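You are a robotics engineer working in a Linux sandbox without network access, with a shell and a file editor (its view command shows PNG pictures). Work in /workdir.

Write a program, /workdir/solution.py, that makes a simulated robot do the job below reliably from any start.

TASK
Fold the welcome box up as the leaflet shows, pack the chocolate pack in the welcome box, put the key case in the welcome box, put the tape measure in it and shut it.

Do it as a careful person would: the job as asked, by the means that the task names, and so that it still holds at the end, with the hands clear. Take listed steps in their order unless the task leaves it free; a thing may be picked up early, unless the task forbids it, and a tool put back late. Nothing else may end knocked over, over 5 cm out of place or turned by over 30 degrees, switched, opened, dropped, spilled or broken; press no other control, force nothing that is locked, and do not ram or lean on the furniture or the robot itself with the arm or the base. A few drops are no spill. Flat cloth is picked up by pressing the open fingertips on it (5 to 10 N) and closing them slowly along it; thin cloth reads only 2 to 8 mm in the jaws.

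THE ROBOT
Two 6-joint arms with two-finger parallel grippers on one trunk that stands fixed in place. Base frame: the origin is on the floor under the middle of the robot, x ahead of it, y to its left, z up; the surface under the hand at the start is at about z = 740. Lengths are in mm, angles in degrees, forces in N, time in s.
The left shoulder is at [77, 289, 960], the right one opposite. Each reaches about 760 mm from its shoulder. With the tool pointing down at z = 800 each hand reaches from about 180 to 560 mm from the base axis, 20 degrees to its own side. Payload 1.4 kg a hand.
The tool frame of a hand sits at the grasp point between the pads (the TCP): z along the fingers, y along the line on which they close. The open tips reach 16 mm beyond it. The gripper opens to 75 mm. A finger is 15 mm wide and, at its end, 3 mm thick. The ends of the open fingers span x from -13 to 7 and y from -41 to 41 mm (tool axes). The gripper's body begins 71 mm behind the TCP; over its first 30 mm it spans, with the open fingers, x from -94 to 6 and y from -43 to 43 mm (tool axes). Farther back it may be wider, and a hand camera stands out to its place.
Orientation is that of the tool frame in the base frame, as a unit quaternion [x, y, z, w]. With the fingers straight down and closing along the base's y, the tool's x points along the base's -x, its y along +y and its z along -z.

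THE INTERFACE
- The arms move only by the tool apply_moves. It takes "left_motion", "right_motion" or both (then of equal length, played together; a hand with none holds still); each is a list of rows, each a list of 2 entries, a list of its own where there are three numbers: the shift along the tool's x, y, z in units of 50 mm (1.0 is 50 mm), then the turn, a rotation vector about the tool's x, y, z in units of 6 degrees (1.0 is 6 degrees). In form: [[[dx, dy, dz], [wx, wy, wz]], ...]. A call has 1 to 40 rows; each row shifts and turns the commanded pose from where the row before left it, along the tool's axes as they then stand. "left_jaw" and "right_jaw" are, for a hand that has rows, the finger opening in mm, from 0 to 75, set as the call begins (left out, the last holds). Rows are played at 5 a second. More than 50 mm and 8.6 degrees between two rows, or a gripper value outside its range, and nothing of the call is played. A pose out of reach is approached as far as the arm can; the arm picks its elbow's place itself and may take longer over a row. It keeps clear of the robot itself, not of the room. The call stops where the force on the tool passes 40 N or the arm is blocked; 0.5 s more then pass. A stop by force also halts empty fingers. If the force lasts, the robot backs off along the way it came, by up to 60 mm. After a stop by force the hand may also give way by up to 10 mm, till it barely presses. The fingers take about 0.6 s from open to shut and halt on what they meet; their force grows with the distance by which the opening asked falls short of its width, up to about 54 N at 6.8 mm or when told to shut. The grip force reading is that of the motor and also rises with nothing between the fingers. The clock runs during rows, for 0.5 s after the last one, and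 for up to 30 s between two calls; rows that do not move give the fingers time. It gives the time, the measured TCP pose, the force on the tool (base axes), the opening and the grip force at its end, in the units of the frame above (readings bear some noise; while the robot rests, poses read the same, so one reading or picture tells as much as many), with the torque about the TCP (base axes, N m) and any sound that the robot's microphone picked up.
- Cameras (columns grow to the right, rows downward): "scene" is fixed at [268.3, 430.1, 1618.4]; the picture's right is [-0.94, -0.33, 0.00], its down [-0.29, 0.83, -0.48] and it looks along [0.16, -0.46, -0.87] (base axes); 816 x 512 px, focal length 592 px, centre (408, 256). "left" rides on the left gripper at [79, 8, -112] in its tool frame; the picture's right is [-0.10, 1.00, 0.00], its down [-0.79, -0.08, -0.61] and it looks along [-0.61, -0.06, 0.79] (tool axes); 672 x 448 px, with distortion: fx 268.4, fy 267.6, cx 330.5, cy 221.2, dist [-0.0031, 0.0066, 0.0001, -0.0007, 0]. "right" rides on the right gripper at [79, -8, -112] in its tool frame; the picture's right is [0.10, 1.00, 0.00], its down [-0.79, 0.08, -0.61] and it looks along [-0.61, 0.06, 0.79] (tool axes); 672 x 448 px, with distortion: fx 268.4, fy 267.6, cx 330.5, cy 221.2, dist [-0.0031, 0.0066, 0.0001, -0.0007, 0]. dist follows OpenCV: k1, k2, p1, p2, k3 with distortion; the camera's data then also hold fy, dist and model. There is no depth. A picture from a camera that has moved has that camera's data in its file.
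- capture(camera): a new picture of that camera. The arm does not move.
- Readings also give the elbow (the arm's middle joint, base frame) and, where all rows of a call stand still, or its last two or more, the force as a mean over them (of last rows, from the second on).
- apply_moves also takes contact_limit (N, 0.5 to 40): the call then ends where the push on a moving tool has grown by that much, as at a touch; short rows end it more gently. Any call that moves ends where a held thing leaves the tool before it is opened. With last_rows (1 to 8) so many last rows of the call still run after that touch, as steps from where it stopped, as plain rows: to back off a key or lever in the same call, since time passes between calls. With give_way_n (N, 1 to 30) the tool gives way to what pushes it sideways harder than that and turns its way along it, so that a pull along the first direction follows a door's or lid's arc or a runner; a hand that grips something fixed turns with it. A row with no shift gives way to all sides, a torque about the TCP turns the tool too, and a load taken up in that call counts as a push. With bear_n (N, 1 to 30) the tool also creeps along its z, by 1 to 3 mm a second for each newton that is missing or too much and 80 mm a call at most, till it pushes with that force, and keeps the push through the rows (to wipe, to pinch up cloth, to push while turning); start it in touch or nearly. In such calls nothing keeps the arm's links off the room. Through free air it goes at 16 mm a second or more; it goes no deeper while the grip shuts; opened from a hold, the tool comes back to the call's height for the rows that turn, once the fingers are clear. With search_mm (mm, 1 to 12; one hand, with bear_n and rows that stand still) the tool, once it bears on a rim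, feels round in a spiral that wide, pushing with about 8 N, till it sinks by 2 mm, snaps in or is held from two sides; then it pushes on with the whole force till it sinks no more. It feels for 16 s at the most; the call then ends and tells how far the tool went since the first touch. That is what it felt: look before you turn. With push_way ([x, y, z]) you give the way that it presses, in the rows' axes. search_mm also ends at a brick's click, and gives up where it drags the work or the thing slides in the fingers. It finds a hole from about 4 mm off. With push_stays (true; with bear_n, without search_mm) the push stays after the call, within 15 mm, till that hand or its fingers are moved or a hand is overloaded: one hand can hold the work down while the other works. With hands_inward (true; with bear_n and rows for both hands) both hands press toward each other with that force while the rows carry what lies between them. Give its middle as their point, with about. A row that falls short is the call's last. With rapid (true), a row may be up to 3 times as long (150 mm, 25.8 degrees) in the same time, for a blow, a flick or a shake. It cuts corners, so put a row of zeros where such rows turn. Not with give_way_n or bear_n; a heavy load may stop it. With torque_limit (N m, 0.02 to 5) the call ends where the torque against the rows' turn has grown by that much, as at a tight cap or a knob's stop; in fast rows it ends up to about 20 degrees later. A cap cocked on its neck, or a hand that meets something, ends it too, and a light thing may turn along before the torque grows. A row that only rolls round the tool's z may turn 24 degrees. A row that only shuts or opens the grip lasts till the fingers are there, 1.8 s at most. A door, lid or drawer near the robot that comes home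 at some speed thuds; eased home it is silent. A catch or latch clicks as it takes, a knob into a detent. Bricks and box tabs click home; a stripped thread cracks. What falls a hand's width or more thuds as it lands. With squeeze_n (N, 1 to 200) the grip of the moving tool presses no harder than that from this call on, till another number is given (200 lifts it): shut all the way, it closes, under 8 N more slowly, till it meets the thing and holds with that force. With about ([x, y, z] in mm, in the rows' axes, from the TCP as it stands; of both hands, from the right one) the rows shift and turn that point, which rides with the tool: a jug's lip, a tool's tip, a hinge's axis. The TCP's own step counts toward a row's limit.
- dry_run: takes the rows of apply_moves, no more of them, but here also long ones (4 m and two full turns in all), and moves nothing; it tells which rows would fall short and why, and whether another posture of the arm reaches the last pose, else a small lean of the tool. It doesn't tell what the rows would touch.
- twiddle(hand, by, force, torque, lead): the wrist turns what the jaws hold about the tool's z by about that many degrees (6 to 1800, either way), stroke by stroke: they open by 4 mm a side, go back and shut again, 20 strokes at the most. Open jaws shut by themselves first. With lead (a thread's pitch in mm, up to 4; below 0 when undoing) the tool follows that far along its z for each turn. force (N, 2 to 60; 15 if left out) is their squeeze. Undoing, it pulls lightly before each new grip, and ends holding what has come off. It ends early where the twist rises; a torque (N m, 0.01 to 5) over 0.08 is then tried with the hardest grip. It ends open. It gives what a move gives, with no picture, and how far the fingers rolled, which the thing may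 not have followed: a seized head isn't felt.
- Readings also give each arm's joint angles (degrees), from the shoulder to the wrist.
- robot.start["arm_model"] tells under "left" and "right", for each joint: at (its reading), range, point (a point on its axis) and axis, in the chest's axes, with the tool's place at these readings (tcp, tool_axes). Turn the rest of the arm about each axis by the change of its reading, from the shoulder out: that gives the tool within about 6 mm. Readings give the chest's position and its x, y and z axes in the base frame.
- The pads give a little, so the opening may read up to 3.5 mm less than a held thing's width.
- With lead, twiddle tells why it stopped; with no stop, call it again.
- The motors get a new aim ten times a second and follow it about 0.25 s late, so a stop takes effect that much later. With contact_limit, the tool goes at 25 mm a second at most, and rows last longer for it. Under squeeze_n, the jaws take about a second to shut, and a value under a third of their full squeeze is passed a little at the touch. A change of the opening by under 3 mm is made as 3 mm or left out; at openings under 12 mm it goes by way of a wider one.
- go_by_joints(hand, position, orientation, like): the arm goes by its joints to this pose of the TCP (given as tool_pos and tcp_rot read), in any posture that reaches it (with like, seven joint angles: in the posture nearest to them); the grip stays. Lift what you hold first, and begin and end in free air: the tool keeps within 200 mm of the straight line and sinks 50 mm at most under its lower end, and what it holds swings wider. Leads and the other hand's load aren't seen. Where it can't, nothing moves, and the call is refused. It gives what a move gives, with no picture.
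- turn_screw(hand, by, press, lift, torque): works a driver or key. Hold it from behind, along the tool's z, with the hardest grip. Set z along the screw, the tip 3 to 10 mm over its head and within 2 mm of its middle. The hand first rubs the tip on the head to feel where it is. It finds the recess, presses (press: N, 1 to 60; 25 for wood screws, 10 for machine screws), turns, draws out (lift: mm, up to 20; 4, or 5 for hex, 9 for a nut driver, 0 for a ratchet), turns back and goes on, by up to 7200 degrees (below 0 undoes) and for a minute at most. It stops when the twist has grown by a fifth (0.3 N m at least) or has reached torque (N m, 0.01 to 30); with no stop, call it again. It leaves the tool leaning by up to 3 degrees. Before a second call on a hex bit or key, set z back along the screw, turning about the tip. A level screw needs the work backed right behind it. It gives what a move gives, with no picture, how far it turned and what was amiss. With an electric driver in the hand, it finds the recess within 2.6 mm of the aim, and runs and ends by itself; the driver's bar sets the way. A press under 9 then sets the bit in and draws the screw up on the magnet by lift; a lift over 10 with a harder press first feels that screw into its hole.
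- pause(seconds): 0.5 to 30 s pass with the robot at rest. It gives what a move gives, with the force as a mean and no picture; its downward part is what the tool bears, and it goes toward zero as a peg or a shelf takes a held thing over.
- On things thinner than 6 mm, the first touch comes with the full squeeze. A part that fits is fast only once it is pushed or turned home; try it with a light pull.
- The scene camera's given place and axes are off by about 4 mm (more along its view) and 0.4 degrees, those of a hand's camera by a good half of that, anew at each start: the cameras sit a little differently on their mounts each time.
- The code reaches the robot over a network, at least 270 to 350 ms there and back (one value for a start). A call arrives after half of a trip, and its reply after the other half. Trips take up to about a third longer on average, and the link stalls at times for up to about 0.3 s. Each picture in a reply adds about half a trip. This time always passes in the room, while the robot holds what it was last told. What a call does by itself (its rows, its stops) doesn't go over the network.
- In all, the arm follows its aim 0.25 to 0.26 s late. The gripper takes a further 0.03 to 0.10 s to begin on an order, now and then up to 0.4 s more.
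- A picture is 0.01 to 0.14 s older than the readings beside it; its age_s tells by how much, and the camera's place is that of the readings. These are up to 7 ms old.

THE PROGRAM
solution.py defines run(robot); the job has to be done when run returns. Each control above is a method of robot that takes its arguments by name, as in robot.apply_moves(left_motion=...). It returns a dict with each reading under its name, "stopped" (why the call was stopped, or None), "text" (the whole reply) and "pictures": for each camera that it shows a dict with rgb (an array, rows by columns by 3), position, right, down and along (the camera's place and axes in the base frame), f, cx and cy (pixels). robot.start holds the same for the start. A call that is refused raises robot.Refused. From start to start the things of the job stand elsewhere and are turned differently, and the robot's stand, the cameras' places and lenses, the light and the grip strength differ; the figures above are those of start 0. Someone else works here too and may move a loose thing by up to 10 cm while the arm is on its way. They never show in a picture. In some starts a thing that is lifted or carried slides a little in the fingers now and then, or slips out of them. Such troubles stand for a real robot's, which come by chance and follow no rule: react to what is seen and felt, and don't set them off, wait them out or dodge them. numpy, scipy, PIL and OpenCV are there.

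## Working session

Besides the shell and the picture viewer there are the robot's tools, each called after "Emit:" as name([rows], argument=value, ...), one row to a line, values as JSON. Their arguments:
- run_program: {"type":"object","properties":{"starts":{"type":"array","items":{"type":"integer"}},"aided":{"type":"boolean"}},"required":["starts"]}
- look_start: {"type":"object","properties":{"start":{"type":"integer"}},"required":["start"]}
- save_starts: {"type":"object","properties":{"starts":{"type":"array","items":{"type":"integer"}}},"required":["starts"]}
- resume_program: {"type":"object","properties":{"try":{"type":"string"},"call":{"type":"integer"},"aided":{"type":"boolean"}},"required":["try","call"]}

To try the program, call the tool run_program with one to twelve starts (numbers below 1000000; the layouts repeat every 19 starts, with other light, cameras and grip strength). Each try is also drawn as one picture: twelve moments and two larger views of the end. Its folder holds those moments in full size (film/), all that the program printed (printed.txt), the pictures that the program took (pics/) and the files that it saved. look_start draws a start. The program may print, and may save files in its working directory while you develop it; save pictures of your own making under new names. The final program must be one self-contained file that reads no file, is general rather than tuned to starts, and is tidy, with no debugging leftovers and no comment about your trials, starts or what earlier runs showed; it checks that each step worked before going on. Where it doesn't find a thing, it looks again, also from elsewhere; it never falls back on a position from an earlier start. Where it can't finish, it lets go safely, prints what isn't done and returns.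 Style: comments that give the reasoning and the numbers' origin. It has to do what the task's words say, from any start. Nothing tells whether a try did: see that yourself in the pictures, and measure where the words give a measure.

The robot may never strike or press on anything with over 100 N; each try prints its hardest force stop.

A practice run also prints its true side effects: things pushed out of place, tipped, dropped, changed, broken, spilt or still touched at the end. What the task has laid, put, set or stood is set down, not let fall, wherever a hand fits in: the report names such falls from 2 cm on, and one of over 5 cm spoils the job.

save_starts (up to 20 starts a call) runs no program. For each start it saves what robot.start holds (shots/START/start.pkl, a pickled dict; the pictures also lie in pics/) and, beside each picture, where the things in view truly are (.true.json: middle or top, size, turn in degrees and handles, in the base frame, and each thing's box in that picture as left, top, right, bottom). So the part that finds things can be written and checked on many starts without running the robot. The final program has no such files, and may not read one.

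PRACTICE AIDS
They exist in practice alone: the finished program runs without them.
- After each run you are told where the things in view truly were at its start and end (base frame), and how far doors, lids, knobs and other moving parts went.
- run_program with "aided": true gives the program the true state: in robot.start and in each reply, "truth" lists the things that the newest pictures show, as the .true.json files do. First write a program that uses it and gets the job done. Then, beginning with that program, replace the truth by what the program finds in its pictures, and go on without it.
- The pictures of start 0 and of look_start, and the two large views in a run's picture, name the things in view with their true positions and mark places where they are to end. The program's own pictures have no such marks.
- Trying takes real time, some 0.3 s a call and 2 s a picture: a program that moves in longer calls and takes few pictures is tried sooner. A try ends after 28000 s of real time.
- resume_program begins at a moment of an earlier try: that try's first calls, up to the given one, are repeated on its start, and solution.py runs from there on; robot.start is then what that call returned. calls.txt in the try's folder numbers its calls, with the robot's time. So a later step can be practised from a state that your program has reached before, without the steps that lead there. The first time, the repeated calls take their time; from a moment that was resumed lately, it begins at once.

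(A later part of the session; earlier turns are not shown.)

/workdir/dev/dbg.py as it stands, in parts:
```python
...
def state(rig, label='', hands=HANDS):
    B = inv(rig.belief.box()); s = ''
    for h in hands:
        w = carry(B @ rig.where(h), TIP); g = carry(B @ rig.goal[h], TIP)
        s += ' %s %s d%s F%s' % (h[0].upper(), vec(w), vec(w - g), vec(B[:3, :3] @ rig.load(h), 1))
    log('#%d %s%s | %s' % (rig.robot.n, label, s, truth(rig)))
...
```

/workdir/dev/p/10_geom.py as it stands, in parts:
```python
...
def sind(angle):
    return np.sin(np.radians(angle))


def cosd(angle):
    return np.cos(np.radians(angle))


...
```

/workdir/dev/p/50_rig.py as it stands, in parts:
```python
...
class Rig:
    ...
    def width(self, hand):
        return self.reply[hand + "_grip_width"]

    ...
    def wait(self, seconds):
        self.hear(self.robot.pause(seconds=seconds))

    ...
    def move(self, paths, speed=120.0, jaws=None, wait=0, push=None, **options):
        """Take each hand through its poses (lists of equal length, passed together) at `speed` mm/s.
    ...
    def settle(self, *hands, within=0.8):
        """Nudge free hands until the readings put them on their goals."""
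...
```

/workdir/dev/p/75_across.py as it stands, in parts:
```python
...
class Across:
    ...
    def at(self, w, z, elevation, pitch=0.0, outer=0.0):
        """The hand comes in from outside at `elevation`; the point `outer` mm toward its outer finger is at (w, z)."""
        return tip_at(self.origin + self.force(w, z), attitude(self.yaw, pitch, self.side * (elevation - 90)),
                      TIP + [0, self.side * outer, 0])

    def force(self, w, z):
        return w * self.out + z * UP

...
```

```bash
cd /workdir && cat dev/p/40_vision.py dev/p/60_survey.py dev/p/70_slide.py dev/p/75_across.py
```

```text
# ---------------------------------------------------------------- pictures

# The hand cameras' nominal mounts in the tool frame (shift and rotation vector, from the pictures' data).
CAMERA_MOUNT = {"left": small([79.3, 7.9, -112.7, -28.43, -31.38, 91.74]),
                "right": small([79.6, -7.7, -111.9, -30.55, -27.76, 81.08])}
# Straight stretches of an open finger's outline as its own camera sees it (tool frame; mean fit over 38 pictures).
FINGER_OUTLINE = [((5.2, 40.5, 15.8), (5.2, 45.4, -10.6)), ((5.2, 45.2, -10.6), (5.2, 60.6, -47.2)),
                  ((-9.2, 37.5, 11.8), (-32.1, 37.5, -22.2)), ((5.2, 38.0, 15.1), (5.2, 40.0, 15.1))]


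class Picture:
    """A picture with its lens. Points go in and out in the camera's frame (x right, y down, z along)."""

    def __init__(self, name, data):
        self.name = name
        self.rgb = cv2.GaussianBlur(np.asarray(data["rgb"], np.float32), (0, 0), 0.7)
        axes = Rotation.from_matrix(np.c_[data["right"], data["down"], data["along"]]).as_matrix()
        self.given = pose(data["position"], axes)
        self.focal = np.array([data["f"], data.get("fy", data["f"])])
        self.centre = np.array([data["cx"], data["cy"]]) - 0.5     # to the middles of the pixels
        self.lens = data.get("dist", [0] * 5)
        self.bright = self.rgb.sum(2) + 30
        self.tint = self.rgb[..., 2] - self.rgb[..., 0]            # blue less red: high on the card, low on the table
        self.blue = self.tint / self.bright

    def _distort(self, xy):
        k1, k2, p1, p2, _ = self.lens
        x, y = xy[..., 0], xy[..., 1]
        r2 = np.minimum(x * x + y * y, 4)
        radial = 1 + k1 * r2 + k2 * r2 * r2
        return np.stack([x * radial + 2 * p1 * x * y + p2 * (r2 + 2 * x * x),
                         y * radial + p1 * (r2 + 2 * y * y) + 2 * p2 * x * y], -1)

    def pixels(self, points):
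        return self.centre + self.focal * self._distort(points[..., :2] / np.maximum(points[..., 2:], 1e-3))

    def rays(self, pixels):
        seen = (np.asarray(pixels, float) - self.centre) / self.focal
        xy = seen
        for _ in range(4):
            xy = xy + seen - self._distort(xy)
        return np.concatenate([xy, np.ones_like(xy[..., :1])], -1)

    def sample(self, layer, pixels):
        pixels = np.clip(pixels, -9, 9999).astype(np.float32)
        return cv2.remap(layer, pixels[..., 0], pixels[..., 1], cv2.INTER_LINEAR, borderValue=(np.nan,) * 3)

    def from_above(self, camera, layer, height, xs, ys):
        """A layer of the picture drawn on the level plane at `height`, one row for each x and one column for each y."""
        grid = np.stack(np.broadcast_arrays(xs[:, None], ys[None, :], height), -1)
        return self.sample(layer, self.pixels(carry(inv(camera), grid)))


def find_card_edges(picture, at, across, reach):
    """Along each line through `at`, the offset in pixels of the sharpest step from blue card to table, or NaN."""
    offsets = np.arange(-reach - 4, reach + 4.1, 0.5)
    lines = at[:, None] + offsets[None, :, None] * across[:, None]
    tint, blue, bright = (picture.sample(layer, lines) for layer in (picture.tint, picture.blue, picture.bright))
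    fits = (blue[:, 2:-14] > 0.12) & (blue[:, 16:] < 0.03) & (bright[:, 16:] > 1.1 * bright[:, 2:-14])
    step = np.nan_to_num(np.where(fits, tint[:, 7:-9] - tint[:, 9:-7], 0))
    best, rows = step.argmax(1), np.arange(len(step))
    k = np.clip(best, 1, step.shape[1] - 2)
    before, peak, after = step[rows, k - 1], step[rows, k], step[rows, k + 1]
    fine = np.clip((before - after) / (2 * (before - 2 * peak + after) - 1e-9), -0.5, 0.5)
    return np.where((peak > 5) & (best == k), offsets[8:-8][k] + 0.5 * fine, np.nan)


def fit_flat_edges(picture, predicted, prior, points, outward):
    """Fit the camera's pose in the box's frame to edge points of the card.

    Gives the change from the predicted pose, its covariance and the number of points that fit."""
    whiten = np.linalg.inv(np.linalg.cholesky(prior))
    along = np.cross([0, 0, 1], outward)
    change, cov = np.zeros(6), prior

    def pixels(change, places):
        return picture.pixels(carry(inv(predicted @ small(change)), places))

    doubt = np.sqrt(np.diag(prior)[:3].max()) + 5 * np.sqrt(np.diag(prior)[3:].max())
    for reach in [r for r in (45, 25, 12) if r < 4 * doubt + 9] + [6, 3, 3]:
        at = pixels(change, points)
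        tangent = pixels(change, points + along) - at
        across = tangent[:, ::-1] * [1, -1] / (np.linalg.norm(tangent, axis=1, keepdims=True) + 1e-9)
        across *= np.sign(((pixels(change, points + outward) - at) * across).sum(1))[:, None]
        found = find_card_edges(picture, at, across, reach)
        good = np.isfinite(found)
        if good.sum() < 12:
            return np.zeros(6), prior, 0
        goal = (at * across).sum(1)[good] + found[good]

        def misses(change):
            return (pixels(change, points[good]) * across[good]).sum(1) - goal

        # Iteratively reweighted least squares; neighbouring points err alike, so each counts as 1.2 px of noise.
        for _ in range(5):
            miss = misses(change)
            J = np.stack([misses(change + 0.01 * e) - miss for e in np.eye(6)], 1) / 0.01
            weight = 1 / (1 + (miss / max(0.5, reach / 4, 1.5 * np.median(abs(miss)))) ** 2) / max(1.2, reach / 3) ** 2
            cov = np.linalg.inv(J.T @ (weight[:, None] * J) + whiten.T @ whiten)
            change = change - cov @ (J.T @ (weight * miss) + whiten.T @ whiten @ change)
    return change, cov, int((abs(misses(change)) < 1.0).sum())


def find_blank(picture, camera):
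    """The flat blank's place (x, y, yaw) in a scene picture, by matching its shape at every turn, and the match's worth."""
    cell = 4.0
    xs, ys = np.arange(-250, 1100, cell), np.arange(-800, 800, cell)
    blue = picture.from_above(camera, picture.blue, TABLE + CARD, xs, ys)
    bright = picture.from_above(camera, picture.bright, TABLE + CARD, xs, ys)
    # Card counts for, bare table against; the grey arms and what is out of view say nothing.
    evidence = np.where(blue > 0.15, 1.0, np.where((blue < -0.025) & (bright > 150), -1.0, 0.0)).astype(np.float32)
    half = 86
    best = (-np.inf, None)
    for yaw in range(-180, 180, 3):
        shape = np.zeros((2 * half + 1,) * 2, np.uint8)
        for _, _, _, line in PANELS.values():
            corners = np.array([p[:2] for p in line]) @ turn([0, 0, yaw])[:2, :2].T
            cv2.fillPoly(shape, [np.round(corners[:, ::-1] / cell + half).astype(np.int32)], 1)
        rim = cv2.dilate(shape, np.ones((9, 9))) - shape
        score = cv2.matchTemplate(evidence, shape.astype(np.float32) - rim, cv2.TM_CCORR) / shape.sum()
        row, column = np.unravel_index(score.argmax(), score.shape)
        if score[row, column] > best[0]:
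            best = (score[row, column], np.array([xs[row + half], ys[column + half], yaw], float))
    return best[1], best[0]


# ---------------------------------------------------------------- finding the blank and calibrating on it

PARK = {h: tip_at([270, 400 * SIDE[h], 930], attitude(-20 * SIDE[h])) for h in HANDS}


def view_of(target, rotation, height):
    """The tool pose from which the hand's camera sees `target` above the fingers, the tips `height` over the table."""
    line = rotation @ unit([-0.33, 0, 0.95])
    lens = rotation @ (np.array([79.0, 0, -112]) - TIP)
    rise = TABLE + height + lens[2] - target[2]
    return tip_at(np.asarray(target) + line * rise / line[2] - lens, rotation)


def calibrate(rig, hand):
    """Picture the blank from postures like those of the work, to learn this arm's hidden errors."""
    side = SIDE[hand]
    views = [((30, 20), 170, -45, 0, 0), ((20, 60), 110, -10, 0, -30), ((0, 60), 90, -95, 5, 0), ((-40, -40), 80, -60, 10, 25),
             ((60, -60), 90, -40, 25, -20), ((80, 80), 70, -20, 25, 0), ((-30, 130), 60, -70, -10, -15), ((0, 130), 70, 15, 5, -40)]
    for number, ((u, v), height, yaw, pitch, roll) in enumerate(views):
        target = carry(rig.belief.box(), [u, side * v, 0])
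        for extra in (0, 10, 20, 30):
            T = view_of(target, attitude(side * yaw, pitch + extra, side * roll), height)
            if rig.reach(hand, [between(rig.goal[hand], T, t) for t in (0.3, 0.6, 1)]) > 5:
                break
        else:
            continue
        rig.move({hand: T}, 160, jaws={hand: 0 if number else 75}, wait=2)
        picture = rig.look(hand)
        if number == 0:
            shift = fit_fingers(picture)
            log(hand, 'camera shift', shift)
            if shift is not None:
                rig.camera[hand] = pose(shift) @ CAMERA_MOUNT[hand]
        count = rig.sight_blank(picture)
        log(hand, number, extra, count, rig.last_fit, rig.belief.mean[-3:])
    rig.move({hand: PARK[hand]}, 180)


def survey(rig):
    rig.move(dict(PARK), 180)
    picture = rig.look("scene")
    place, worth = find_blank(picture, picture.given)
    rig.belief.box_moved(0, 0, place)
    log(place, worth, rig.sight_blank(picture), rig.belief.mean[-3:])
    for hand in HANDS:
        calibrate(rig, hand)


# ---------------------------------------------------------------- sliding the blank about

def place_of(B):
    return np.array([B[0, 3], B[1, 3], np.degrees(np.arctan2(B[1, 0], B[0, 0]))])


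def box_at(place):
    return pose([place[0], place[1], TABLE], turn([0, 0, place[2]]))


def resting(point, rotation, opening=0.0):
    """The tool pose whose lowest fingertip corner is at the height of `point`, the tips' middle right above it."""
    T = tip_at(point, rotation)
    T[2, 3] += 5.5 * abs(rotation[2, 0]) + (3 + opening / 2) * abs(rotation[2, 1])
    return T


def needed_pitch(hand, point):
    """Straight down, a hand reaches 480 mm from its shoulder; leaning gains 4 mm a degree. This keeps 50 mm in hand."""
    return max(0.0, (np.hypot(point[0] - 60, point[1] - 300 * SIDE[hand]) - 430) / 4)


def swing_blank(rig, goal):
    """Turn and shift the flat blank between two fingertips that stand in opposite corners of its outline."""
    start = place_of(rig.belief.box())
    way = np.sign(goal[2] - start[2])
    near = "left" if way > 0 else "right"

    def hands(place, inward, height):
        poses = {}
        for hand in HANDS:
            corner = np.array([way * (65.0 - 0.4 * inward), 159.0 - inward, 0]) * SIDE[hand]
            point = carry(box_at(place), corner + [0, 0, height])
            poses[hand] = resting(point, attitude(-60 * way if hand == near else 0, needed_pitch(hand, point)))
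        return poses

    def through(*stations):
        return {h: [s[h] for s in stations] for h in HANDS}

    rig.move(through(hands(start, -12, 60), hands(start, -12, 8)), 160, jaws=dict.fromkeys(HANDS, 0))
    rig.move(through(hands(start, -12, -2), hands(start, 8, -2)), 40)
    state(rig,'in')
    rig.move(through(*[hands(start + t * (goal - start), 8, -2) for t in np.linspace(0, 1, 13)[1:]]), 90)
    tips = {h: carry(rig.where(h), TIP) for h in HANDS}
    line = tips["left"] - tips["right"]
    place = np.r_[(tips["left"] + tips["right"])[:2] / 2, np.degrees(np.arctan2(line[1], line[0]) - np.arctan2(159, way * 65))]
    rig.belief.box_moved(4, 2, place)
    state(rig,'there')
    rig.move(through(hands(place, -10, 0), hands(place, -10, 50)), 100)


# ---------------------------------------------------------------- folding about a crease that lies on the table

class Across:
    """The upright plane across a crease. w runs outward on the side of `hand`, z up; the jaws close within the plane."""

    def __init__(self, rig, hand, outward, along=0.0):
        box = rig.belief.box()
        self.hand, self.side = hand, SIDE[hand]
        self.out = box[:3, :3] @ np.array([*outward, 0.0])
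        self.origin = box[:3, 3] + along * np.cross(self.out, UP) * self.side
        self.yaw = np.degrees(np.arctan2(self.out[1], self.out[0])) - 90 * self.side

    def at(self, w, z, elevation, pitch=0.0, outer=0.0):
        """The hand comes in from outside at `elevation`; the point `outer` mm toward its outer finger is at (w, z)."""
        return tip_at(self.origin + self.force(w, z), attitude(self.yaw, pitch, self.side * (elevation - 90)),
                      TIP + [0, self.side * outer, 0])

    def force(self, w, z):
        return w * self.out + z * UP

    def arc(self, hinge, stations, moment, pitch=0.0, pull=0.0, behind=4.0):
        """Poses and pushes that swing a panel through stations of (angle, radius, elevation), the tips `behind` it."""
        poses, pushes = [], []
        for first, last in zip(stations, stations[1:]):
            count = int(np.ceil(max(abs(last[0] - first[0]) / 8, abs(last[1] - first[1]) / 40, 1)))
            for angle, radius, elevation in np.linspace(first, last, count + 1)[1:]:
                c, s = cosd(angle), sind(angle)
                poses.append(self.at(hinge + radius * c + behind * s, CARD / 2 + radius * s - behind * c, elevation, pitch))
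                press = moment * min(1, angle / 18) / radius
                pushes.append(self.force(pull * c - press * s, pull * s + press * c))
        return poses, pushes


def pinch_edge(rig, plane, hinge, length, thrust, pitch):
    """Get a flat flap between the fingers; gives the angle and radius at which it is held, or None.

    One finger stands on the table and thrusts against the flap's cut edge, so that friction lifts the edge with it.
    The hand then leans over and slides under the edge."""
    hand, half = plane.hand, 17.0
    edge, rise = hinge + length, 8 + 0.16 * length
    rig.move({hand: [plane.at(edge + 10, 80, 84, pitch, half), plane.at(edge + 10, 8, 84, pitch, half)]}, 160, jaws={hand: 2 * half})
    rig.settle(hand)
    rig.move({hand: [plane.at(edge + 7, -1, 82, pitch, half), plane.at(edge - 2, -1, 82, pitch, half)]}, 30)
    rig.move({hand: plane.at(edge, 0, 82, pitch, half)}, push={hand: plane.force(-thrust, -0.5)})
    state(rig, 'thrust', [hand])  # dev
    top = np.degrees(np.arcsin(rise / length))
    angles = np.linspace(0, top, 5)[1:]
    lift = 260 / length * angles / top      # an unbroken crease takes about 260 N mm
    rig.move({hand: [plane.at(hinge + (length - a / 10) * cosd(a), length * sind(a), 82 - 12 * a / top, pitch, half) for a in angles]}, 50,
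             push={hand: [plane.force(-thrust * cosd(a) - f * sind(a), f * cosd(a) - thrust * sind(a)) for a, f in zip(angles, lift)]})
    state(rig, 'lifted', [hand])  # dev
    w = hinge + length * cosd(top)
    under = [(w - 6, rise, 58, 0.6), (w - 13, rise, 46, 0.3), (w - 22, rise, 36, 0.1)]
    rig.move({hand: [plane.at(x, z, e, pitch, half) for x, z, e, _ in under]}, 50,
             push={hand: [plane.force(-thrust * share, lift[-1]) for *_, share in under]})
    state(rig, 'under', [hand])  # dev
    rig.move({hand: plane.at(w - 22, rise + 2, 34, pitch)}, 30, jaws={hand: 0}, wait=4)
    state(rig, 'pinch %.1f' % rig.width(hand), [hand])  # dev
    if rig.width(hand) < 1.0:
        return None
    return np.degrees(np.arctan2(rise + 2, w - 22 - hinge)), np.hypot(rise + 2, w - 22 - hinge)
```

```bash
cd /workdir && cat dev/arc.py dev/dbg.py dev/build.sh dev/last.sh dev/dry.py
```

```text
def arc(pl, hinge, stations, moment, pitch=0, pull=0, d=4.0):
    """stations: (angle, radius, elevation)"""
    out=[];fs=[]
    for s0,s1 in zip(stations,stations[1:]):
        n=int(np.ceil(max(abs(s1[0]-s0[0])/8,abs(s1[1]-s0[1])/40)))
        for t,r,e in np.linspace(s0,s1,n+1)[1:]:
            out.append(pl.at(hinge+r*cosd(t)+d*sind(t),1.35+r*sind(t)-d*cosd(t),e,pitch))
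            F=moment*min(1,t/18)/r
            fs.append(pl.force(-F*sind(t)+pull*cosd(t),F*cosd(t)+pull*sind(t)))
    return out,fs
def inbox(rig,hand,point,yaw=0,pitch=0,e=90,on=TIP):
    """left-hand coordinates, mirrored for the right"""
    s=SIDE[hand]
    return rig.belief.box()@tip_at([point[0],s*point[1],point[2]],attitude(s*yaw,pitch,s*(e-90)),on*np.array([1,s,1]))
def vecbox(rig,hand,v): return rig.belief.box()[:3,:3]@(np.array(v,float)*[1,SIDE[hand],1])
def ear_tip(wall,ang,eps,r,hz,off=5):
    s=1 if wall=='back' else -1
    P=panel_poses({wall:ang,'left %s ear'%wall:eps})['left %s ear'%wall]
    return carry(P,[s*(59.3+hz),100+r,CARD/2-off]),P[:3,2]
def holder(rig,H,z,v=25):
    s=SIDE[H]
    return rig.belief.box()@tip_at([5,s*v,z],turn([0,-12,0])@attitude(-90*s,20))
def sync(rig):
    if not rig.robot.truth: return dict(front=80,back=75)
    if not any(t['name']=='welcome box' for t in rig.robot.truth): rig.robot.capture(camera='scene')
    rig.belief.mean[-3:]=place_of(true_box(rig))+[-1,-5,0]
    ANG.update(true_angles(rig)); return ANG
ANG={}
def face(o,phi,r,off=3):
    P=panel_poses({'left outer':o,'left top':phi/2,'left inner':phi/2})['left inner']
    return carry(P,[0,179.2+r,CARD/2-off])[1:],P[1:3,2]
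def side_wall(rig,A):
    H=OTHER[A]; a=Across(rig,A,(0,SIDE[A]))
    rig.move({A:[a.at(250,100,84),a.at(258,10,84,outer=23)],H:[holder(rig,H,110,150),holder(rig,H,100,45)]},160,jaws={A:40,H:0})
    rig.move({H:holder(rig,H,12,45)},160); rig.settle(A,H)
    rig.move({H:holder(rig,H,3,45),A:a.at(256,-1,84,outer=23)},40); rig.move({},push={H:[0,0,-18]}); state(rig,'hold'); sync(rig); a=Across(rig,A,(0,SIDE[A]))
    P=7
    rig.move({A:a.at(243,-1,84,outer=20)},30)
    rig.move({A:a.at(245.5,0,84,outer=20)},push={A:a.force(-P,-0.5),H:a.force(P/2,-18)}); state(rig,'pre')
    V=lambda t:min(1.3,t/18)
    for ts in ((4,8,12,16),(20,24,28)):
        rig.move({A:[a.at(103+(142.5-t/10)*cosd(t),142.5*sind(t),84-t/2,outer=20) for t in ts]},60,push={A:[a.force(-P*cosd(t)-V(t)*sind(t),-P*sind(t)+V(t)*cosd(t)) for t in ts]}); state(rig,'t%d'%ts[-1],[A])
    rig.move({A:[a.at(262,66,60,outer=20),a.at(275,30,45,10,outer=23)]},120,push={A:[np.zeros(3)]*2,H:[a.force(0,-18)]*2}); state(rig,'rel',[A])
    rig.move({A:a.at(262,5,32,10)},100,jaws={A:0})
    rig.move({A:a.at(228,5,32,10)},80); state(rig,'under',[A])
    def st(o,phi,e,w,p=20): return a.at(*face(o,phi,52)[0],e,p,-w/2)
    def fo(o,phi,F): return a.force(*face(o,phi,52)[1]*F)
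    for S in ([(5,15,32,0,12),(20,20,32,0,15),(35,22,36,0),(50,22,40,0)],):
        rig.move({A:[st(*s) for s in S]},100,push={A:[fo(s[0],s[1],1.2) for s in S]}); state(rig,str(S[-1]),[A])
    rig.move({A:st(65,22,42,70)},60,jaws={A:70},wait=2); state(rig,'open',[A])
    for S,F in (([(80,24,50,70),(88,30,50,70)],1.5),([(87,45,52,70),(86,60,55,70)],3),([(86,75,62,70)],3)):
        rig.move({A:[st(*s) for s in S]},80,push={A:[fo(s[0],s[1],F) for s in S]}); state(rig,str(S[-1]),[A])
    snap(rig,'half','scene',A)
    rig.move({},push={H:np.zeros(3)})
    rig.move({H:[holder(rig,H,20,45),holder(rig,H,100,50),holder(rig,H,120,170)]},160); state(rig,'out',[A])
    checkpoint(rig,'half'+A[0])
    for s in ((87,90,70,66),(88,105,80,62),(89,120,88,56),(90,135,90,47),(90,150,90,36),(90,165,90,23),(90,180,90,10)):
        rig.move({A:st(*s)},60,push={A:a.force(0,-2.5)},jaws={A:s[3]}); state(rig,str(s)+' w%.1f'%rig.width(A),[A])
    snap(rig,'in','scene',A)
    rig.move({},jaws={A:0},wait=4); state(rig,'shut w%.1f'%rig.width(A),[A])
    rig.move({},jaws={A:30},push={A:np.zeros(3)},wait=4); state(rig,'open',[A])
    rig.move({A:a.at(100,110,90,20)},100); snap(rig,'done','scene',A)
    checkpoint(rig,'side'+A[0])


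import pickle, base64, time, traceback
np.set_printoptions(precision=1, suppress=True, linewidth=200)
_LOG = open('log.txt', 'w')
def log(*a):
    print(*a, file=_LOG); _LOG.flush()
class Counting:
    def __init__(s, robot, n=0):
        s._r, s.n, s.start, s.Refused, s.truth, s.calls = robot, n, robot.start, robot.Refused, robot.start.get('truth'), []
    def __getattr__(s, name):
        f = getattr(s._r, name)
        def call(**kw):
            s.n += 1
            r = f(**kw)
            s.truth = r.get('truth') or s.truth
            if r.get('stopped'): log('   #%d STOPPED' % s.n, r['stopped'])
            ex = [l for l in r['text'].split('\n') if not l.startswith(('time_s', 'left_', 'right_', 'left joints', 'right joints', 'chest', 'taken', 'truth', 'stopped', 'stops so far'))]
            if ex and name != 'capture': log('   #%d' % s.n, ex)
            return r
        return call
_ABB = {'front wall': 'F', 'back wall': 'B', 'lid': 'lid', 'tuck flap': 'tuck'}
for _s in ('left', 'right'):
    for _a, _b in (('front ear', 'fe'), ('back ear', 'be'), ('outer wall', 'o'), ('wall top', 't'), ('inner wall', 'i'), ('lid wing', 'w')): _ABB[_s + ' ' + _a] = _s[0].upper() + _b
def truth(rig):
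    tr = rig.robot.truth or []
    d = {_ABB[t['name'][12:]]: round(t['now']) for t in tr if 'now' in t}
    b = [t for t in tr if t['name'] == 'welcome box']
    return ' '.join('%s=%d' % (k, d[k]) for k in _ABB.values() if k in d and d[k] != 0) + (' box %d,%d,%d y%d t%d' % (*b[0]['centre'], b[0]['yaw'] + 90, b[0].get('tilt', 0)) if b else '')
def vec(v, n=0): return '(' + ','.join('%.*f' % (n, x) for x in v).replace('-0,', '0,') + ')'
def state(rig, label='', hands=HANDS):
    B = inv(rig.belief.box()); s = ''
    for h in hands:
        w = carry(B @ rig.where(h), TIP); g = carry(B @ rig.goal[h], TIP)
        s += ' %s %s d%s F%s' % (h[0].upper(), vec(w), vec(w - g), vec(B[:3, :3] @ rig.load(h), 1))
    log('#%d %s%s | %s' % (rig.robot.n, label, s, truth(rig)))
def snap(rig, label, *cams):
    for c in cams or ('scene',):
        r = rig.robot.capture(camera=c)['pictures'][c]
        cv2.imwrite('s%03d_%s_%s.png' % (rig.robot.n, label, c[0]), r['rgb'][..., ::-1])
    state(rig, label)
def checkpoint(rig, name, extra=None):
    d = {k: v for k, v in rig.__dict__.items() if k not in ('robot', 'reply', 'arms', 'belief')}
    d['reply'] = {k: v for k, v in rig.reply.items() if k not in ('pictures', 'truth')}
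    pickle.dump(dict(d=d, arms={h: a.__dict__ for h, a in rig.arms.items()}, belief=rig.belief.__dict__, n=rig.robot.n, extra=extra), open('ck_%s.pkl' % name, 'wb'))
    log('== checkpoint', name, 'call', rig.robot.n, 't', rig.reply['time_s'])
def restore(robot):
    c = pickle.loads(base64.b64decode(CKPT)); rig = Rig.__new__(Rig); rig.__dict__.update(c['d'])
    rig.robot = Counting(robot, c['n']); rig.arms = {}
    for h, a in c['arms'].items():
        rig.arms[h] = Arm.__new__(Arm); rig.arms[h].__dict__.update(a)
    rig.belief = Belief(); rig.belief.__dict__.update(c['belief']); rig.extra = c['extra']
    if not hasattr(rig, 'clicks'): rig.clicks, rig.astray = 0, True
    if not hasattr(rig, 'push'): rig.push = {h: np.zeros(3) for h in HANDS}
    return rig
def true_angles(rig):
    return {t['name'][12:].replace(' wall', '').replace(' flap', '').replace('wall top', 'top').replace('lid wing', 'wing'): t['now'] for t in rig.robot.truth if 'now' in t}
def true_box(rig):
    b = [t for t in rig.robot.truth if t['name'] == 'welcome box'][0]
    return pose([*b['centre'][:2], TABLE], turn([0, 0, b['yaw'] + 90]))
#!/bin/bash
# build.sh experiment.py [checkpoint.pkl]
cd /workdir
cat dev/p/*.py dev/dbg.py $1 > solution.py
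if [ -n "$2" ]; then echo "CKPT='$(base64 -w0 $2)'" >> solution.py; python3 -c "import pickle;print('resume at call',pickle.load(open('$2','rb'))['n'])"; fi
python3 -m py_compile solution.py
#!/bin/bash
# last.sh [cols scale [pattern]] : log and pictures of the newest run
cd /workdir; d=$(ls -td runs/*/ | head -1); echo $d $(date +%H:%M)
grep -v "^\(left\|right\) [0-9]" $d/log.txt | cut -c1-220; tail -n 5 $d/printed.txt
f=$(ls $d/s[0-9]*${3}*.png 2>/dev/null); [ -n "$f" ] && python3 dev/mont.py /tmp/a.png ${1:-3} ${2:-0.7} $f
"""Run solution.py against a perfect fake robot: only checks reach and code errors."""
import sys, os, runpy, numpy as np
os.chdir('/tmp'); g=runpy.run_path('/workdir/solution.py'); G=g['run'].__globals__
Rig=G['Rig']
class R:
    class Refused(Exception): pass
    def pause(s,**k): return dict(text="")
    start={'truth':[]}
low=[]
def send(self,rows,jaws,**options):
    self.robot.n+=1
    for h in rows:
        T=self.arms[h].forward(self.wanted[h])[0]
        self.reply=dict(self.reply); self.reply[h+'_tool_pos']=T[:3,3]; self.reply[h+'_tcp_rot']=G['Rotation'].from_matrix(T[:3,:3]).as_quat()
        q=np.zeros(7); q[G['JOINTS']]=self.wanted[h]; self.reply[h+'_joint angles']=q
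        self.command[h]=rows[h][-1]
        if h in jaws: self.reply[h+'_grip_width']=max(2.0,jaws[h])
    return True
Rig._play=send; Rig.wait=lambda s,t:None; Rig.take_over=Rig.rest
row=Rig._aim
def _row(self,hand,q):
    a=self.arms[hand]; c=q+self.lead[hand]+a.giving(q)@self.push[hand]; m=np.minimum(c-a.limits[:,0],a.limits[:,1]-c)
    if m.min()<5: low.append((self.robot.n+1,hand,int(m.argmin()),round(float(m.min()),1)))
    return row(self,hand,q)
Rig._aim=_row
Rig.look=lambda s,c:None; Rig.sight_blank=lambda s,*a:0
G['fine']=lambda *a:None; G['snap']=lambda rig,l,*c:None; G['state']=lambda *a,**k:None; G['checkpoint']=lambda *a,**k:None
try: G['run'](R())
except G['GiveUp'] as e:
    import traceback; print('GIVEUP',e, [(f.lineno,f.line[:90]) for f in traceback.extract_tb(e.__traceback__) if f.name!='move'][1:])
d={}
for n,h,j,m in low: d[n,h,j]=min(m,d.get((n,h,j),9))
print('dry ok; tight joints:',d)
```

```bash
cd /workdir && for f in e11 e12 e13 e14; do echo "#### $f"; cat dev/$f.py; done; echo "#### e20"; sed -n 64,200p dev/e20.py
```

```text
#### e11
def arc(pl, hinge, stations, moment, pitch=0, pull=0, d=4.0):
    """stations: (angle, radius, elevation)"""
    out=[];fs=[]
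    for s0,s1 in zip(stations,stations[1:]):
        n=int(np.ceil(max(abs(s1[0]-s0[0])/8,abs(s1[1]-s0[1])/40)))
        for t,r,e in np.linspace(s0,s1,n+1)[1:]:
            out.append(pl.at(hinge+r*cosd(t)+d*sind(t),1.35+r*sind(t)-d*cosd(t),e,pitch))
            F=moment*min(1,t/18)/r
            fs.append(pl.force(-F*sind(t)+pull*cosd(t),F*cosd(t)+pull*sind(t)))
    return out,fs
def run(robot):
    rig=restore(robot)
    A='right' if rig.belief.mean[-1]<0 else 'left'; H=OTHER[A]
    a=Across(rig,A,(1,0)); h=Across(rig,H,(-1,0))
    rig.move({H:[h.at(22,80,45),h.at(22,12,38)],A:[a.at(320,80,84),a.at(316,10,84,outer=23)]},160,jaws={H:0,A:40})
    rig.settle(A,H)
    rig.move({H:h.at(22,1,38,outer=3),A:a.at(314,-1,84,outer=23)},40)
    N=20
    rig.move({},push={H:h.force(0,-N)}); state(rig,'hold')
    P=8
    rig.move({A:a.at(302,-1,84,outer=20)},30)
    rig.move({A:a.at(304.5,0,84,outer=20)},push={A:a.force(-P,-0.5),H:h.force(-P/2,-N)}); state(rig,'pre')
    ts=(4,8,12,16,20,24,28)
    V=lambda t:min(1.4,t/18)
    rig.move({A:[a.at(59.3+(245-t/10)*cosd(t),245*sind(t),84-t/2,outer=20) for t in ts]},80,push={A:[a.force(-P*cosd(t)-V(t)*sind(t),-P*sind(t)+V(t)*cosd(t)) for t in ts]}); state(rig,'t%d'%ts[-1])
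    rig.move({A:[a.at(330,115,60,outer=20),a.at(335,30,45,12,outer=23),a.at(322,3,42,12,outer=23)]},120,push={A:[np.zeros(3)]*3,H:[h.force(0,-N)]*3}); state(rig,'rel')
    rig.move({A:[a.at(288,3,42,12,outer=23),a.at(281,25,35,12,outer=20)]},80); state(rig,'under')
    R=224
    rig.move({A:a.at(59.3+R*cosd(14),R*sind(14),30,12)},40,jaws={A:0},wait=3); state(rig,'pinch w=%.1f'%rig.width(A))
    S=[(14,R,30),(30,R,32),(60,R,55),(85,R,72)]
    for i in range(len(S)-1):
        p,f=arc(a,59.3,S[i:i+2],340,12,3,0)
        rig.move({A:p},120,push={A:f,H:h.force(0,-N)}); state(rig,'t%d'%S[i+1][0])
    p,f=arc(a,59.3,[(85,R,72),(48,R,48)],0,12,0,0)
    rig.move({A:p},160,push={A:f,H:h.force(0,-N)}); state(rig,'back')
    rig.move({A:a.at(59.3+275*cosd(46),275*sind(46),46,12)},120,jaws={A:40}); snap(rig,'rel','scene')
    checkpoint(rig,'b50')
    rig.move({A:[a.at(290,160,40,10),a.at(260,60,26,10),a.at(125,30,26,10)]},160,jaws={A:0}); state(rig,'behind')
    S=[(27,55,26),(55,55,26),(80,55,32),(100,55,42),(120,55,50),(135,55,55),(150,53,60),(160,52,62)]
    for i in range(len(S)-1):
        p,f=arc(a,59.3,S[i:i+2],340*(i>0),10)
        rig.move({A:p},100,push={A:f,H:h.force(0,-N)+0.5*f[-1]*[-1,-1,0]}); state(rig,'t%d'%S[i+1][0])
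    snap(rig,'x','scene',H)
    p,f=arc(a,59.3,[(160,52,62),(120,55,50),(70,55,30)],0,10)
    rig.move({A:p},120,push={A:f,H:h.force(0,-N)}); snap(rig,'done','scene')
    checkpoint(rig,'b')
#### e12
def arc(pl, hinge, stations, moment, pitch=0, pull=0, d=4.0):
    """stations: (angle, radius, elevation)"""
    out=[];fs=[]
    for s0,s1 in zip(stations,stations[1:]):
        n=int(np.ceil(max(abs(s1[0]-s0[0])/8,abs(s1[1]-s0[1])/40)))
        for t,r,e in np.linspace(s0,s1,n+1)[1:]:
            out.append(pl.at(hinge+r*cosd(t)+d*sind(t),1.35+r*sind(t)-d*cosd(t),e,pitch))
            F=moment*min(1,t/18)/r
            fs.append(pl.force(-F*sind(t)+pull*cosd(t),F*cosd(t)+pull*sind(t)))
    return out,fs
def run(robot):
    rig=restore(robot)
    A='right' if rig.belief.mean[-1]<0 else 'left'; H=OTHER[A]
    rig.belief.mean[-2]-=2
    V0=-30*SIDE[A]
    a=Across(rig,A,(1,0),V0); h=Across(rig,H,(-1,0),V0)
    rig.move({H:[h.at(22,15,38),h.at(150,60,72)],A:[a.at(130,60,35,10),a.at(190,200,50,10)]},150,push={H:[np.zeros(3)]*2},jaws={H:22})
    rig.move({A:[rig.eased(A,a.at(170,275,65,10)),rig.eased(A,a.at(40,275,70,10)),rig.eased(A,a.at(22,120,82,5)),a.at(22,12,82,5)],H:[h.at(150,60,72)]*3+[h.at(139,10,72,outer=14)]},160)
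    rig.settle(A,H); state(rig,'above')
    rig.move({A:a.at(22,1,82,5),H:h.at(137,-1,72,outer=14)},40)
    N=22;P=11
    rig.move({},push={A:a.force(0,-N)}); state(rig,'hold')
    rig.move({H:h.at(125,0,72,outer=11)},30)
    rig.move({H:h.at(127.5,0,72,outer=11)},push={H:h.force(-P,-0.5),A:a.force(-P/2,-N)}); state(rig,'pre')
    V=lambda t:min(3.4,t/5)
    for ts in ((5,10,15),(20,25),(30,)):
        rig.move({H:[h.at(59.3+68*cosd(t),0.5+68*sind(t),72-t/2,outer=11) for t in ts]},40,push={H:[h.force(-P*cosd(t)-V(t)*sind(t),-P*sind(t)+V(t)*cosd(t)) for t in ts]}); state(rig,'t%d'%ts[-1])
    rig.move({H:[h.at(140,36,57,outer=11),h.at(145,20,40),h.at(140,4,30)]},100,push={H:[np.zeros(3)]*3,A:[a.force(0,-N)]*3},jaws={H:22}); snap(rig,'rel','scene')
    checkpoint(rig,'flift')
    rig.move({H:h.at(140,3,30)},jaws={H:0},wait=3)
    rig.move({H:h.at(115,3,30)},60); state(rig,'under')
    S=[(5,56,30),(40,56,30),(75,55,32),(100,55,40),(125,55,45),(140,55,45),(150,55,48),(160,55,52)]
    for i in range(len(S)-1):
        p,f=arc(h,59.3,S[i:i+2],240,0)
        rig.move({H:p},100,push={H:f,A:a.force(0,-N)+0.5*f[-1]*[-1,-1,0]}); state(rig,'t%d'%S[i+1][0])
    snap(rig,'x','scene',H)
    p,f=arc(h,59.3,[(160,55,52),(120,55,45),(70,55,30)],0,0)
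    rig.move({H:p},120,push={H:f,A:a.force(0,-N)}); snap(rig,'done','scene')
    checkpoint(rig,'f')
#### e13
def arc(pl, hinge, stations, moment, pitch=0, pull=0, d=4.0):
    """stations: (angle, radius, elevation)"""
    out=[];fs=[]
    for s0,s1 in zip(stations,stations[1:]):
        n=int(np.ceil(max(abs(s1[0]-s0[0])/8,abs(s1[1]-s0[1])/40)))
        for t,r,e in np.linspace(s0,s1,n+1)[1:]:
            out.append(pl.at(hinge+r*cosd(t)+d*sind(t),1.35+r*sind(t)-d*cosd(t),e,pitch))
            F=moment*min(1,t/18)/r
            fs.append(pl.force(-F*sind(t)+pull*cosd(t),F*cosd(t)+pull*sind(t)))
    return out,fs
SIDES=[s+p for s in ('left ','right ') for p in ('outer','inner')]
def run(robot):
    rig=restore(robot)
    A='right' if rig.belief.mean[-1]<0 else 'left'; H=OTHER[A]
    V0=-30*SIDE[A]
    a=Across(rig,A,(1,0),V0); h=Across(rig,H,(-1,0),V0)
    rig.move({H:[h.at(130,70,50),h.at(150,110,70)],A:[a.at(22,20,82,5),rig.eased(A,a.at(10,110,82,5))]},150,push={A:[np.zeros(3)]*2})
    up=[rig.eased(A,a.at(10,300,80)),rig.eased(A,a.at(200,300,80)),PARK[A]]
    rig.move({A:up},180)
    rig.belief.box_moved(6,3)
    log(rig.belief.mean[-3:])
    for c in ('scene',H): log(c,rig.sight_blank(rig.look(c),SIDES),rig.belief.mean[-3:])
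    goal=np.array([400,0,0.])
    F=81
    for flip in (0,180):
        start=place_of(rig.belief.box())
        end=start+(goal-start)*(0.65 if flip==0 else 1)
        def grip(place,up=0):
            B=box_at(place)
            R=B[:3,:3]@turn([0,F-90,0])@attitude(SIDE[H]*(90-flip),0)
            return tip_at(carry(B,[-59.3-(50+up)*cosd(F),SIDE[H]*30,(50+up)*sind(F)]),R)
        if flip: rig.move({H:tip_at(rig.tip(H),attitude(-30*SIDE[H]))},200)
        rig.move({H:[grip(start,45)]},180,jaws={H:40})
        rig.move({H:[grip(start)]},100)
        rig.move({},jaws={H:0},wait=3); state(rig,'pinch %.1f'%rig.width(H),[H])
        rig.move({H:[grip(start+t*(end-start)) for t in np.linspace(0,1,7)[1:]]},120); state(rig,'turned',[H])
        rig.move({},jaws={H:30},wait=2)
        rig.move({H:[grip(end,45)]},120)
        rig.belief.box_moved(4,3,end)
        for c in ('scene',H): log(c,rig.sight_blank(rig.look(c),SIDES),rig.belief.mean[-3:])
    snap(rig,'done','scene',H)
    checkpoint(rig,'turned')
#### e14
def arc(pl, hinge, stations, moment, pitch=0, pull=0, d=4.0):
    """stations: (angle, radius, elevation)"""
    out=[];fs=[]
    for s0,s1 in zip(stations,stations[1:]):
        n=int(np.ceil(max(abs(s1[0]-s0[0])/8,abs(s1[1]-s0[1])/40)))
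        for t,r,e in np.linspace(s0,s1,n+1)[1:]:
            out.append(pl.at(hinge+r*cosd(t)+d*sind(t),1.35+r*sind(t)-d*cosd(t),e,pitch))
            F=moment*min(1,t/18)/r
            fs.append(pl.force(-F*sind(t)+pull*cosd(t),F*cosd(t)+pull*sind(t)))
    return out,fs
def inbox(rig,hand,point,yaw=0,pitch=0,e=90,on=TIP):
    """left-hand coordinates, mirrored for the right"""
    s=SIDE[hand]
    return rig.belief.box()@tip_at([point[0],s*point[1],point[2]],attitude(s*yaw,pitch,s*(e-90)),on*np.array([1,s,1]))
def vecbox(rig,hand,v): return rig.belief.box()[:3,:3]@(np.array(v,float)*[1,SIDE[hand],1])
def ear_tip(wall,ang,eps,r,hz,off=5):
    s=1 if wall=='back' else -1
    P=panel_poses({wall:ang,'left %s ear'%wall:eps})['left %s ear'%wall]
    return carry(P,[s*(59.3+hz),100+r,CARD/2-off]),P[:3,2]
def holder(rig,H,z,v=25):
    s=SIDE[H]
    return rig.belief.box()@tip_at([5,s*v,z],turn([0,-12,0])@attitude(-90*s,20))
def sync(rig):
    if not rig.robot.truth: return dict(front=80,back=75)
    if not any(t['name']=='welcome box' for t in rig.robot.truth): rig.robot.capture(camera='scene')
    rig.belief.mean[-3:]=place_of(true_box(rig))+[-1,-5,0]
    ANG.update(true_angles(rig)); return ANG
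ANG={}
def run(robot):
    rig=restore(robot)
    for A in HANDS:
        H=OTHER[A]
        rig.move({A:[inbox(rig,A,(-60,170,130),-20,10,70),inbox(rig,A,(0,230,100),0,5,50)]},200,jaws={A:0}); state(rig,'a',[A])
        rig.move({H:[holder(rig,H,110,150),holder(rig,H,100),holder(rig,H,12)]},160,jaws={H:0}); state(rig,'b',[H])
        rig.move({H:holder(rig,H,3)},40); rig.move({},push={H:[0,0,-18]}); state(rig,'hold',[H]); ang=sync(rig)
        rig.move({A:[inbox(rig,A,(80,200,50),0,0,40),inbox(rig,A,(95,180,20),0,0,38),inbox(rig,A,(85,140,18),0,0,38)]},160)
        for wall,S in (('back',[(-15,0,38),(10,0,38),(30,0,38),(50,8,36),(70,15,35),(90,20,35),(110,26,33),(130,30,32),(150,32,32),(160,32,32)]),('front',[(e,0,42) for e in (-15,10,30,50,70,90,110,130,150,160)])):
            def st(eps,p,e,r=38): return inbox(rig,A,ear_tip(wall,ang[wall],eps,r,np.interp(eps,[90,130],[18,13]))[0],0,p,e)
            def fo(eps): return (vecbox(rig,A,ear_tip(wall,ang[wall],eps,38,32)[1])*2.2+[0,0,-0.5])*(eps>0)
            if wall=='front': rig.move({A:[inbox(rig,A,(0,190,50),0,10,40),inbox(rig,A,(-95,180,30),0,0,42),st(-25,0,42)]},160)
            for part in (S[:3],S[3:6],S[6:8],S[8:]):
                rig.move({A:[st(*s) for s in part]},120,push={A:[fo(s[0]) for s in part]}); state(rig,'%s %d'%(wall,part[-1][0]),[A])
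            back=S[-2:3:-1]
            rig.move({A:[st(*s) for s in back]+[st(60,*S[4][1:],r=70)]},160,push={A:[np.zeros(3)]*(len(back)+1)}); state(rig,'rel',[A])
        rig.move({},push={H:np.zeros(3)}); state(rig,'off',[H])
        rig.move({H:[holder(rig,H,20),holder(rig,H,100),holder(rig,H,120,150)],A:[inbox(rig,A,(-30,190,60),0,0,45),inbox(rig,A,(-40,200,120),-20,10,60),inbox(rig,A,(-40,220,130),-40,10,80)]},160); state(rig,'out',[H]); sync(rig)
    snap(rig,'done','scene')
    checkpoint(rig,'ears')
#### e20
def fine(rig,l):
    t=true_angles(rig); log('   ',l,{k:t.get(k) for k in ('left outer','left top','left inner','right outer','right top','right inner','front','back')})
def run(robot):
    rig=restore(robot); sync(rig); A='left'; H='right'
    rig.move({A:inbox(rig,A,(70,220,130),-90,50)},100,jaws={A:60})
    rig.move({A:inbox(rig,A,(0,250,110),0,10)},160,jaws={A:40}); rig.regain()
    def at(h,u,v,z,p): return inbox(rig,h,(u,v,z),0,p)
    rig.move({H:[at(H,25,100,90,45),at(H,28,100,28,45)]},100,jaws={H:30})
    rig.move({H:at(H,28,100,19,45)},30); rig.move({},push={H:[0,0,-20]}); state(rig,'press')
    rig.move({},push={H:np.zeros(3)})
    def hold(z,v=58): return inbox(rig,H,(-5,v,z),0,25,82)
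    rig.move({H:[at(H,25,100,45,45),at(H,10,100,100,30)]},100); sync(rig)
    rig.move({H:[hold(100),hold(15)]},120,jaws={H:0}); rig.move({H:hold(5)},40); rig.move({},push={H:[0,0,-18]}); state(rig,'hold'); sync(rig)
    a=Across(rig,A,(0,SIDE[A]))
    t,R=pinch_edge(rig,a,103,142.5,7,12)
    for S in ([(t,R,34),(35,R,38),(60,R,60)],[(60,R,60),(88,R,85)]):
        p,f=a.arc(103,S,200,12,3,0); rig.move({A:p},120,push={A:f}); state(rig,'swing',[A])
    rig.wait(5)
    p,f=a.arc(103,[(88,R,85),(56,R,56)],0,12,0,0); rig.move({A:p},120,push={A:f})
    rig.move({},jaws={A:30},wait=1)
    def st(o,phi,e,w,p=20,r=48,off=3): return a.at(*face(o,phi,r,off)[0],e,p,-w/2)
    def fo(o,phi,F): return a.force(*face(o,phi,52)[1]*F)
    rig.move({A:a.at(103+170*cosd(56),170*sind(56),56,12)},120); state(rig,'rel',[A])
    rig.move({A:[st(40,10,42,70,r=95),st(40,10,36,70)]},120,jaws={A:70}); state(rig,'behind',[A])
    for S,F in (([(55,12,38,70),(68,18,44,70),(80,22,50,70),(88,30,50,70)],1.5),([(87,45,52,70),(86,60,55,70),(86,75,62,70)],3)):
        rig.move({A:[st(*s) for s in S]},80,push={A:[fo(s[0],s[1],F) for s in S]}); state(rig,str(S[-1]),[A])
    for s in ((87,90,70,66),(88,105,80,62),(89,120,88,56,28),(90,135,90,47,36),(90,150,90,36,42)):
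        rig.move({A:st(*s)},60,push={A:a.force(0,-2.5)},jaws={A:s[3]}); state(rig,str(s)+' w%.1f'%rig.width(A),[A])
    checkpoint(rig,'l150')
    rig.move({A:at(A,28,92,28,45)},60,jaws={A:28},push={A:np.zeros(3)}); state(rig,'w%.1f'%rig.width(A),[A]); fine(rig,'')
    rig.move({A:at(A,28,98,26,45)},60,jaws={A:17},wait=2); state(rig,'w%.1f'%rig.width(A),[A]); fine(rig,'')
    rig.move({A:at(A,28,99,21,45)},push={A:[0,0,-12]}); state(rig,'press',[A]); fine(rig,'')
    for w in (12,8):
        rig.move({},jaws={A:w},wait=4); state(rig,'shut w%.1f'%rig.width(A),[A]); fine(rig,'')
    rig.move({},push={A:np.zeros(3)}); rig.move({},jaws={A:24},wait=2); state(rig,'open')
    rig.move({A:at(A,28,100,19,45)},push={A:[0,0,-20]}); state(rig,'press',[A]); fine(rig,'')
    rig.move({},push={A:np.zeros(3),H:np.zeros(3)}); fine(rig,'off')
    rig.move({A:[at(A,25,100,45,45),at(A,10,105,110,30),at(A,-20,200,130,15)],H:[hold(30),hold(110),at(H,-20,200,130,15)]},100); rig.regain()
    snap(rig,'done','scene'); fine(rig,'')
    checkpoint(rig,'sides')
```

```bash
cd /workdir && python3 - <<'E'
s=open('dev/p/75_across.py').read()
i=s.index('def pinch_edge')
s=s[:i]+'''def lift_edge(rig, plane, hinge, length, thrust, pitch, top, hold):
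    """Bend a flat flap up by `top` degrees, so that it keeps a gap for a finger.

    One finger stands on the table and thrusts against the flap's cut edge; friction then lifts the edge with it."""
    hand, half = plane.hand, 17.0
    edge = hinge + length
    rig.move({hand: [plane.at(edge + 11, 80, 84, pitch, half), plane.at(edge + 11, 8, 84, pitch, half)]}, 160, jaws={hand: 2 * half})
    rig.settle(hand)
    rig.move({hand: [plane.at(edge + 8, -2, 82, pitch, half), plane.at(edge - 2, -2, 82, pitch, half)]}, 30)
    rig.move({hand: plane.at(edge, 0, 82, pitch, half)}, push={hand: plane.force(-thrust, -2)})
    state(rig, 'thrust', [hand])  # dev
    angles = np.linspace(0, top, 6)[1:]
    lift = 300 / length * np.minimum(1, angles / 16)      # an unbroken crease takes about 300 N mm
    rig.move({hand: [plane.at(hinge + (length - a / 10) * cosd(a), length * sind(a), 82 - a / 2, pitch, half) for a in angles]}, 50,
             push={hand: [plane.force(-thrust * cosd(a) - f * sind(a), f * cosd(a) - thrust * sind(a)) for a, f in zip(angles, lift)]})
    state(rig, 'lifted', [hand])  # dev
    rig.wait(hold)
    rig.move({hand: plane.at(edge + 16, length * sind(top), 65, pitch, half)}, 80, push={hand: np.zeros(3)})
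    state(rig, 'let go', [hand])  # dev


def pinch_edge(rig, plane, hinge, length, pitch):
    """Scoop up a flap whose edge stands off the table; gives the angle and radius at which it is held, or None."""
    hand, half, edge = plane.hand, 27.0, hinge + length
    rig.move({hand: [plane.at(edge + 22, 25, 45, pitch, half + 3), plane.at(edge + 14, 2, 40, pitch, half + 3)]}, 120, jaws={hand: 2 * half})
    rig.move({hand: [plane.at(edge - 14, 2, 38, pitch, half + 3), plane.at(edge - 16, 12, 35, pitch, half + 3)]}, 70)
    state(rig, 'under', [hand])  # dev
    radius = length - 22
    angle = np.degrees(np.arcsin(33 / radius))
    rig.move({hand: plane.at(hinge + radius * cosd(angle), 33, 33, pitch)}, 40, jaws={hand: 0}, wait=4)
    state(rig, 'pinch %.1f' % rig.width(hand), [hand])  # dev
    return (angle, radius) if rig.width(hand) > 1.0 else None
'''
open('dev/p/75_across.py','w').write(s)
s=open('dev/e20.py').read()
s=s.replace("    t,R=pinch_edge(rig,a,103,142.5,7,12)\n","    lift_edge(rig,a,103,142.5,7,12,16,3)\n    t,R=pinch_edge(rig,a,103,142.5,12)\n")
open('dev/e20.py','w').write(s)
E
dev/build.sh dev/e20.py runs/039_start2/ck_sider.pkl && python3 dev/dry.py
```

```text
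resume at call 227
dry ok; tight joints: {}
```

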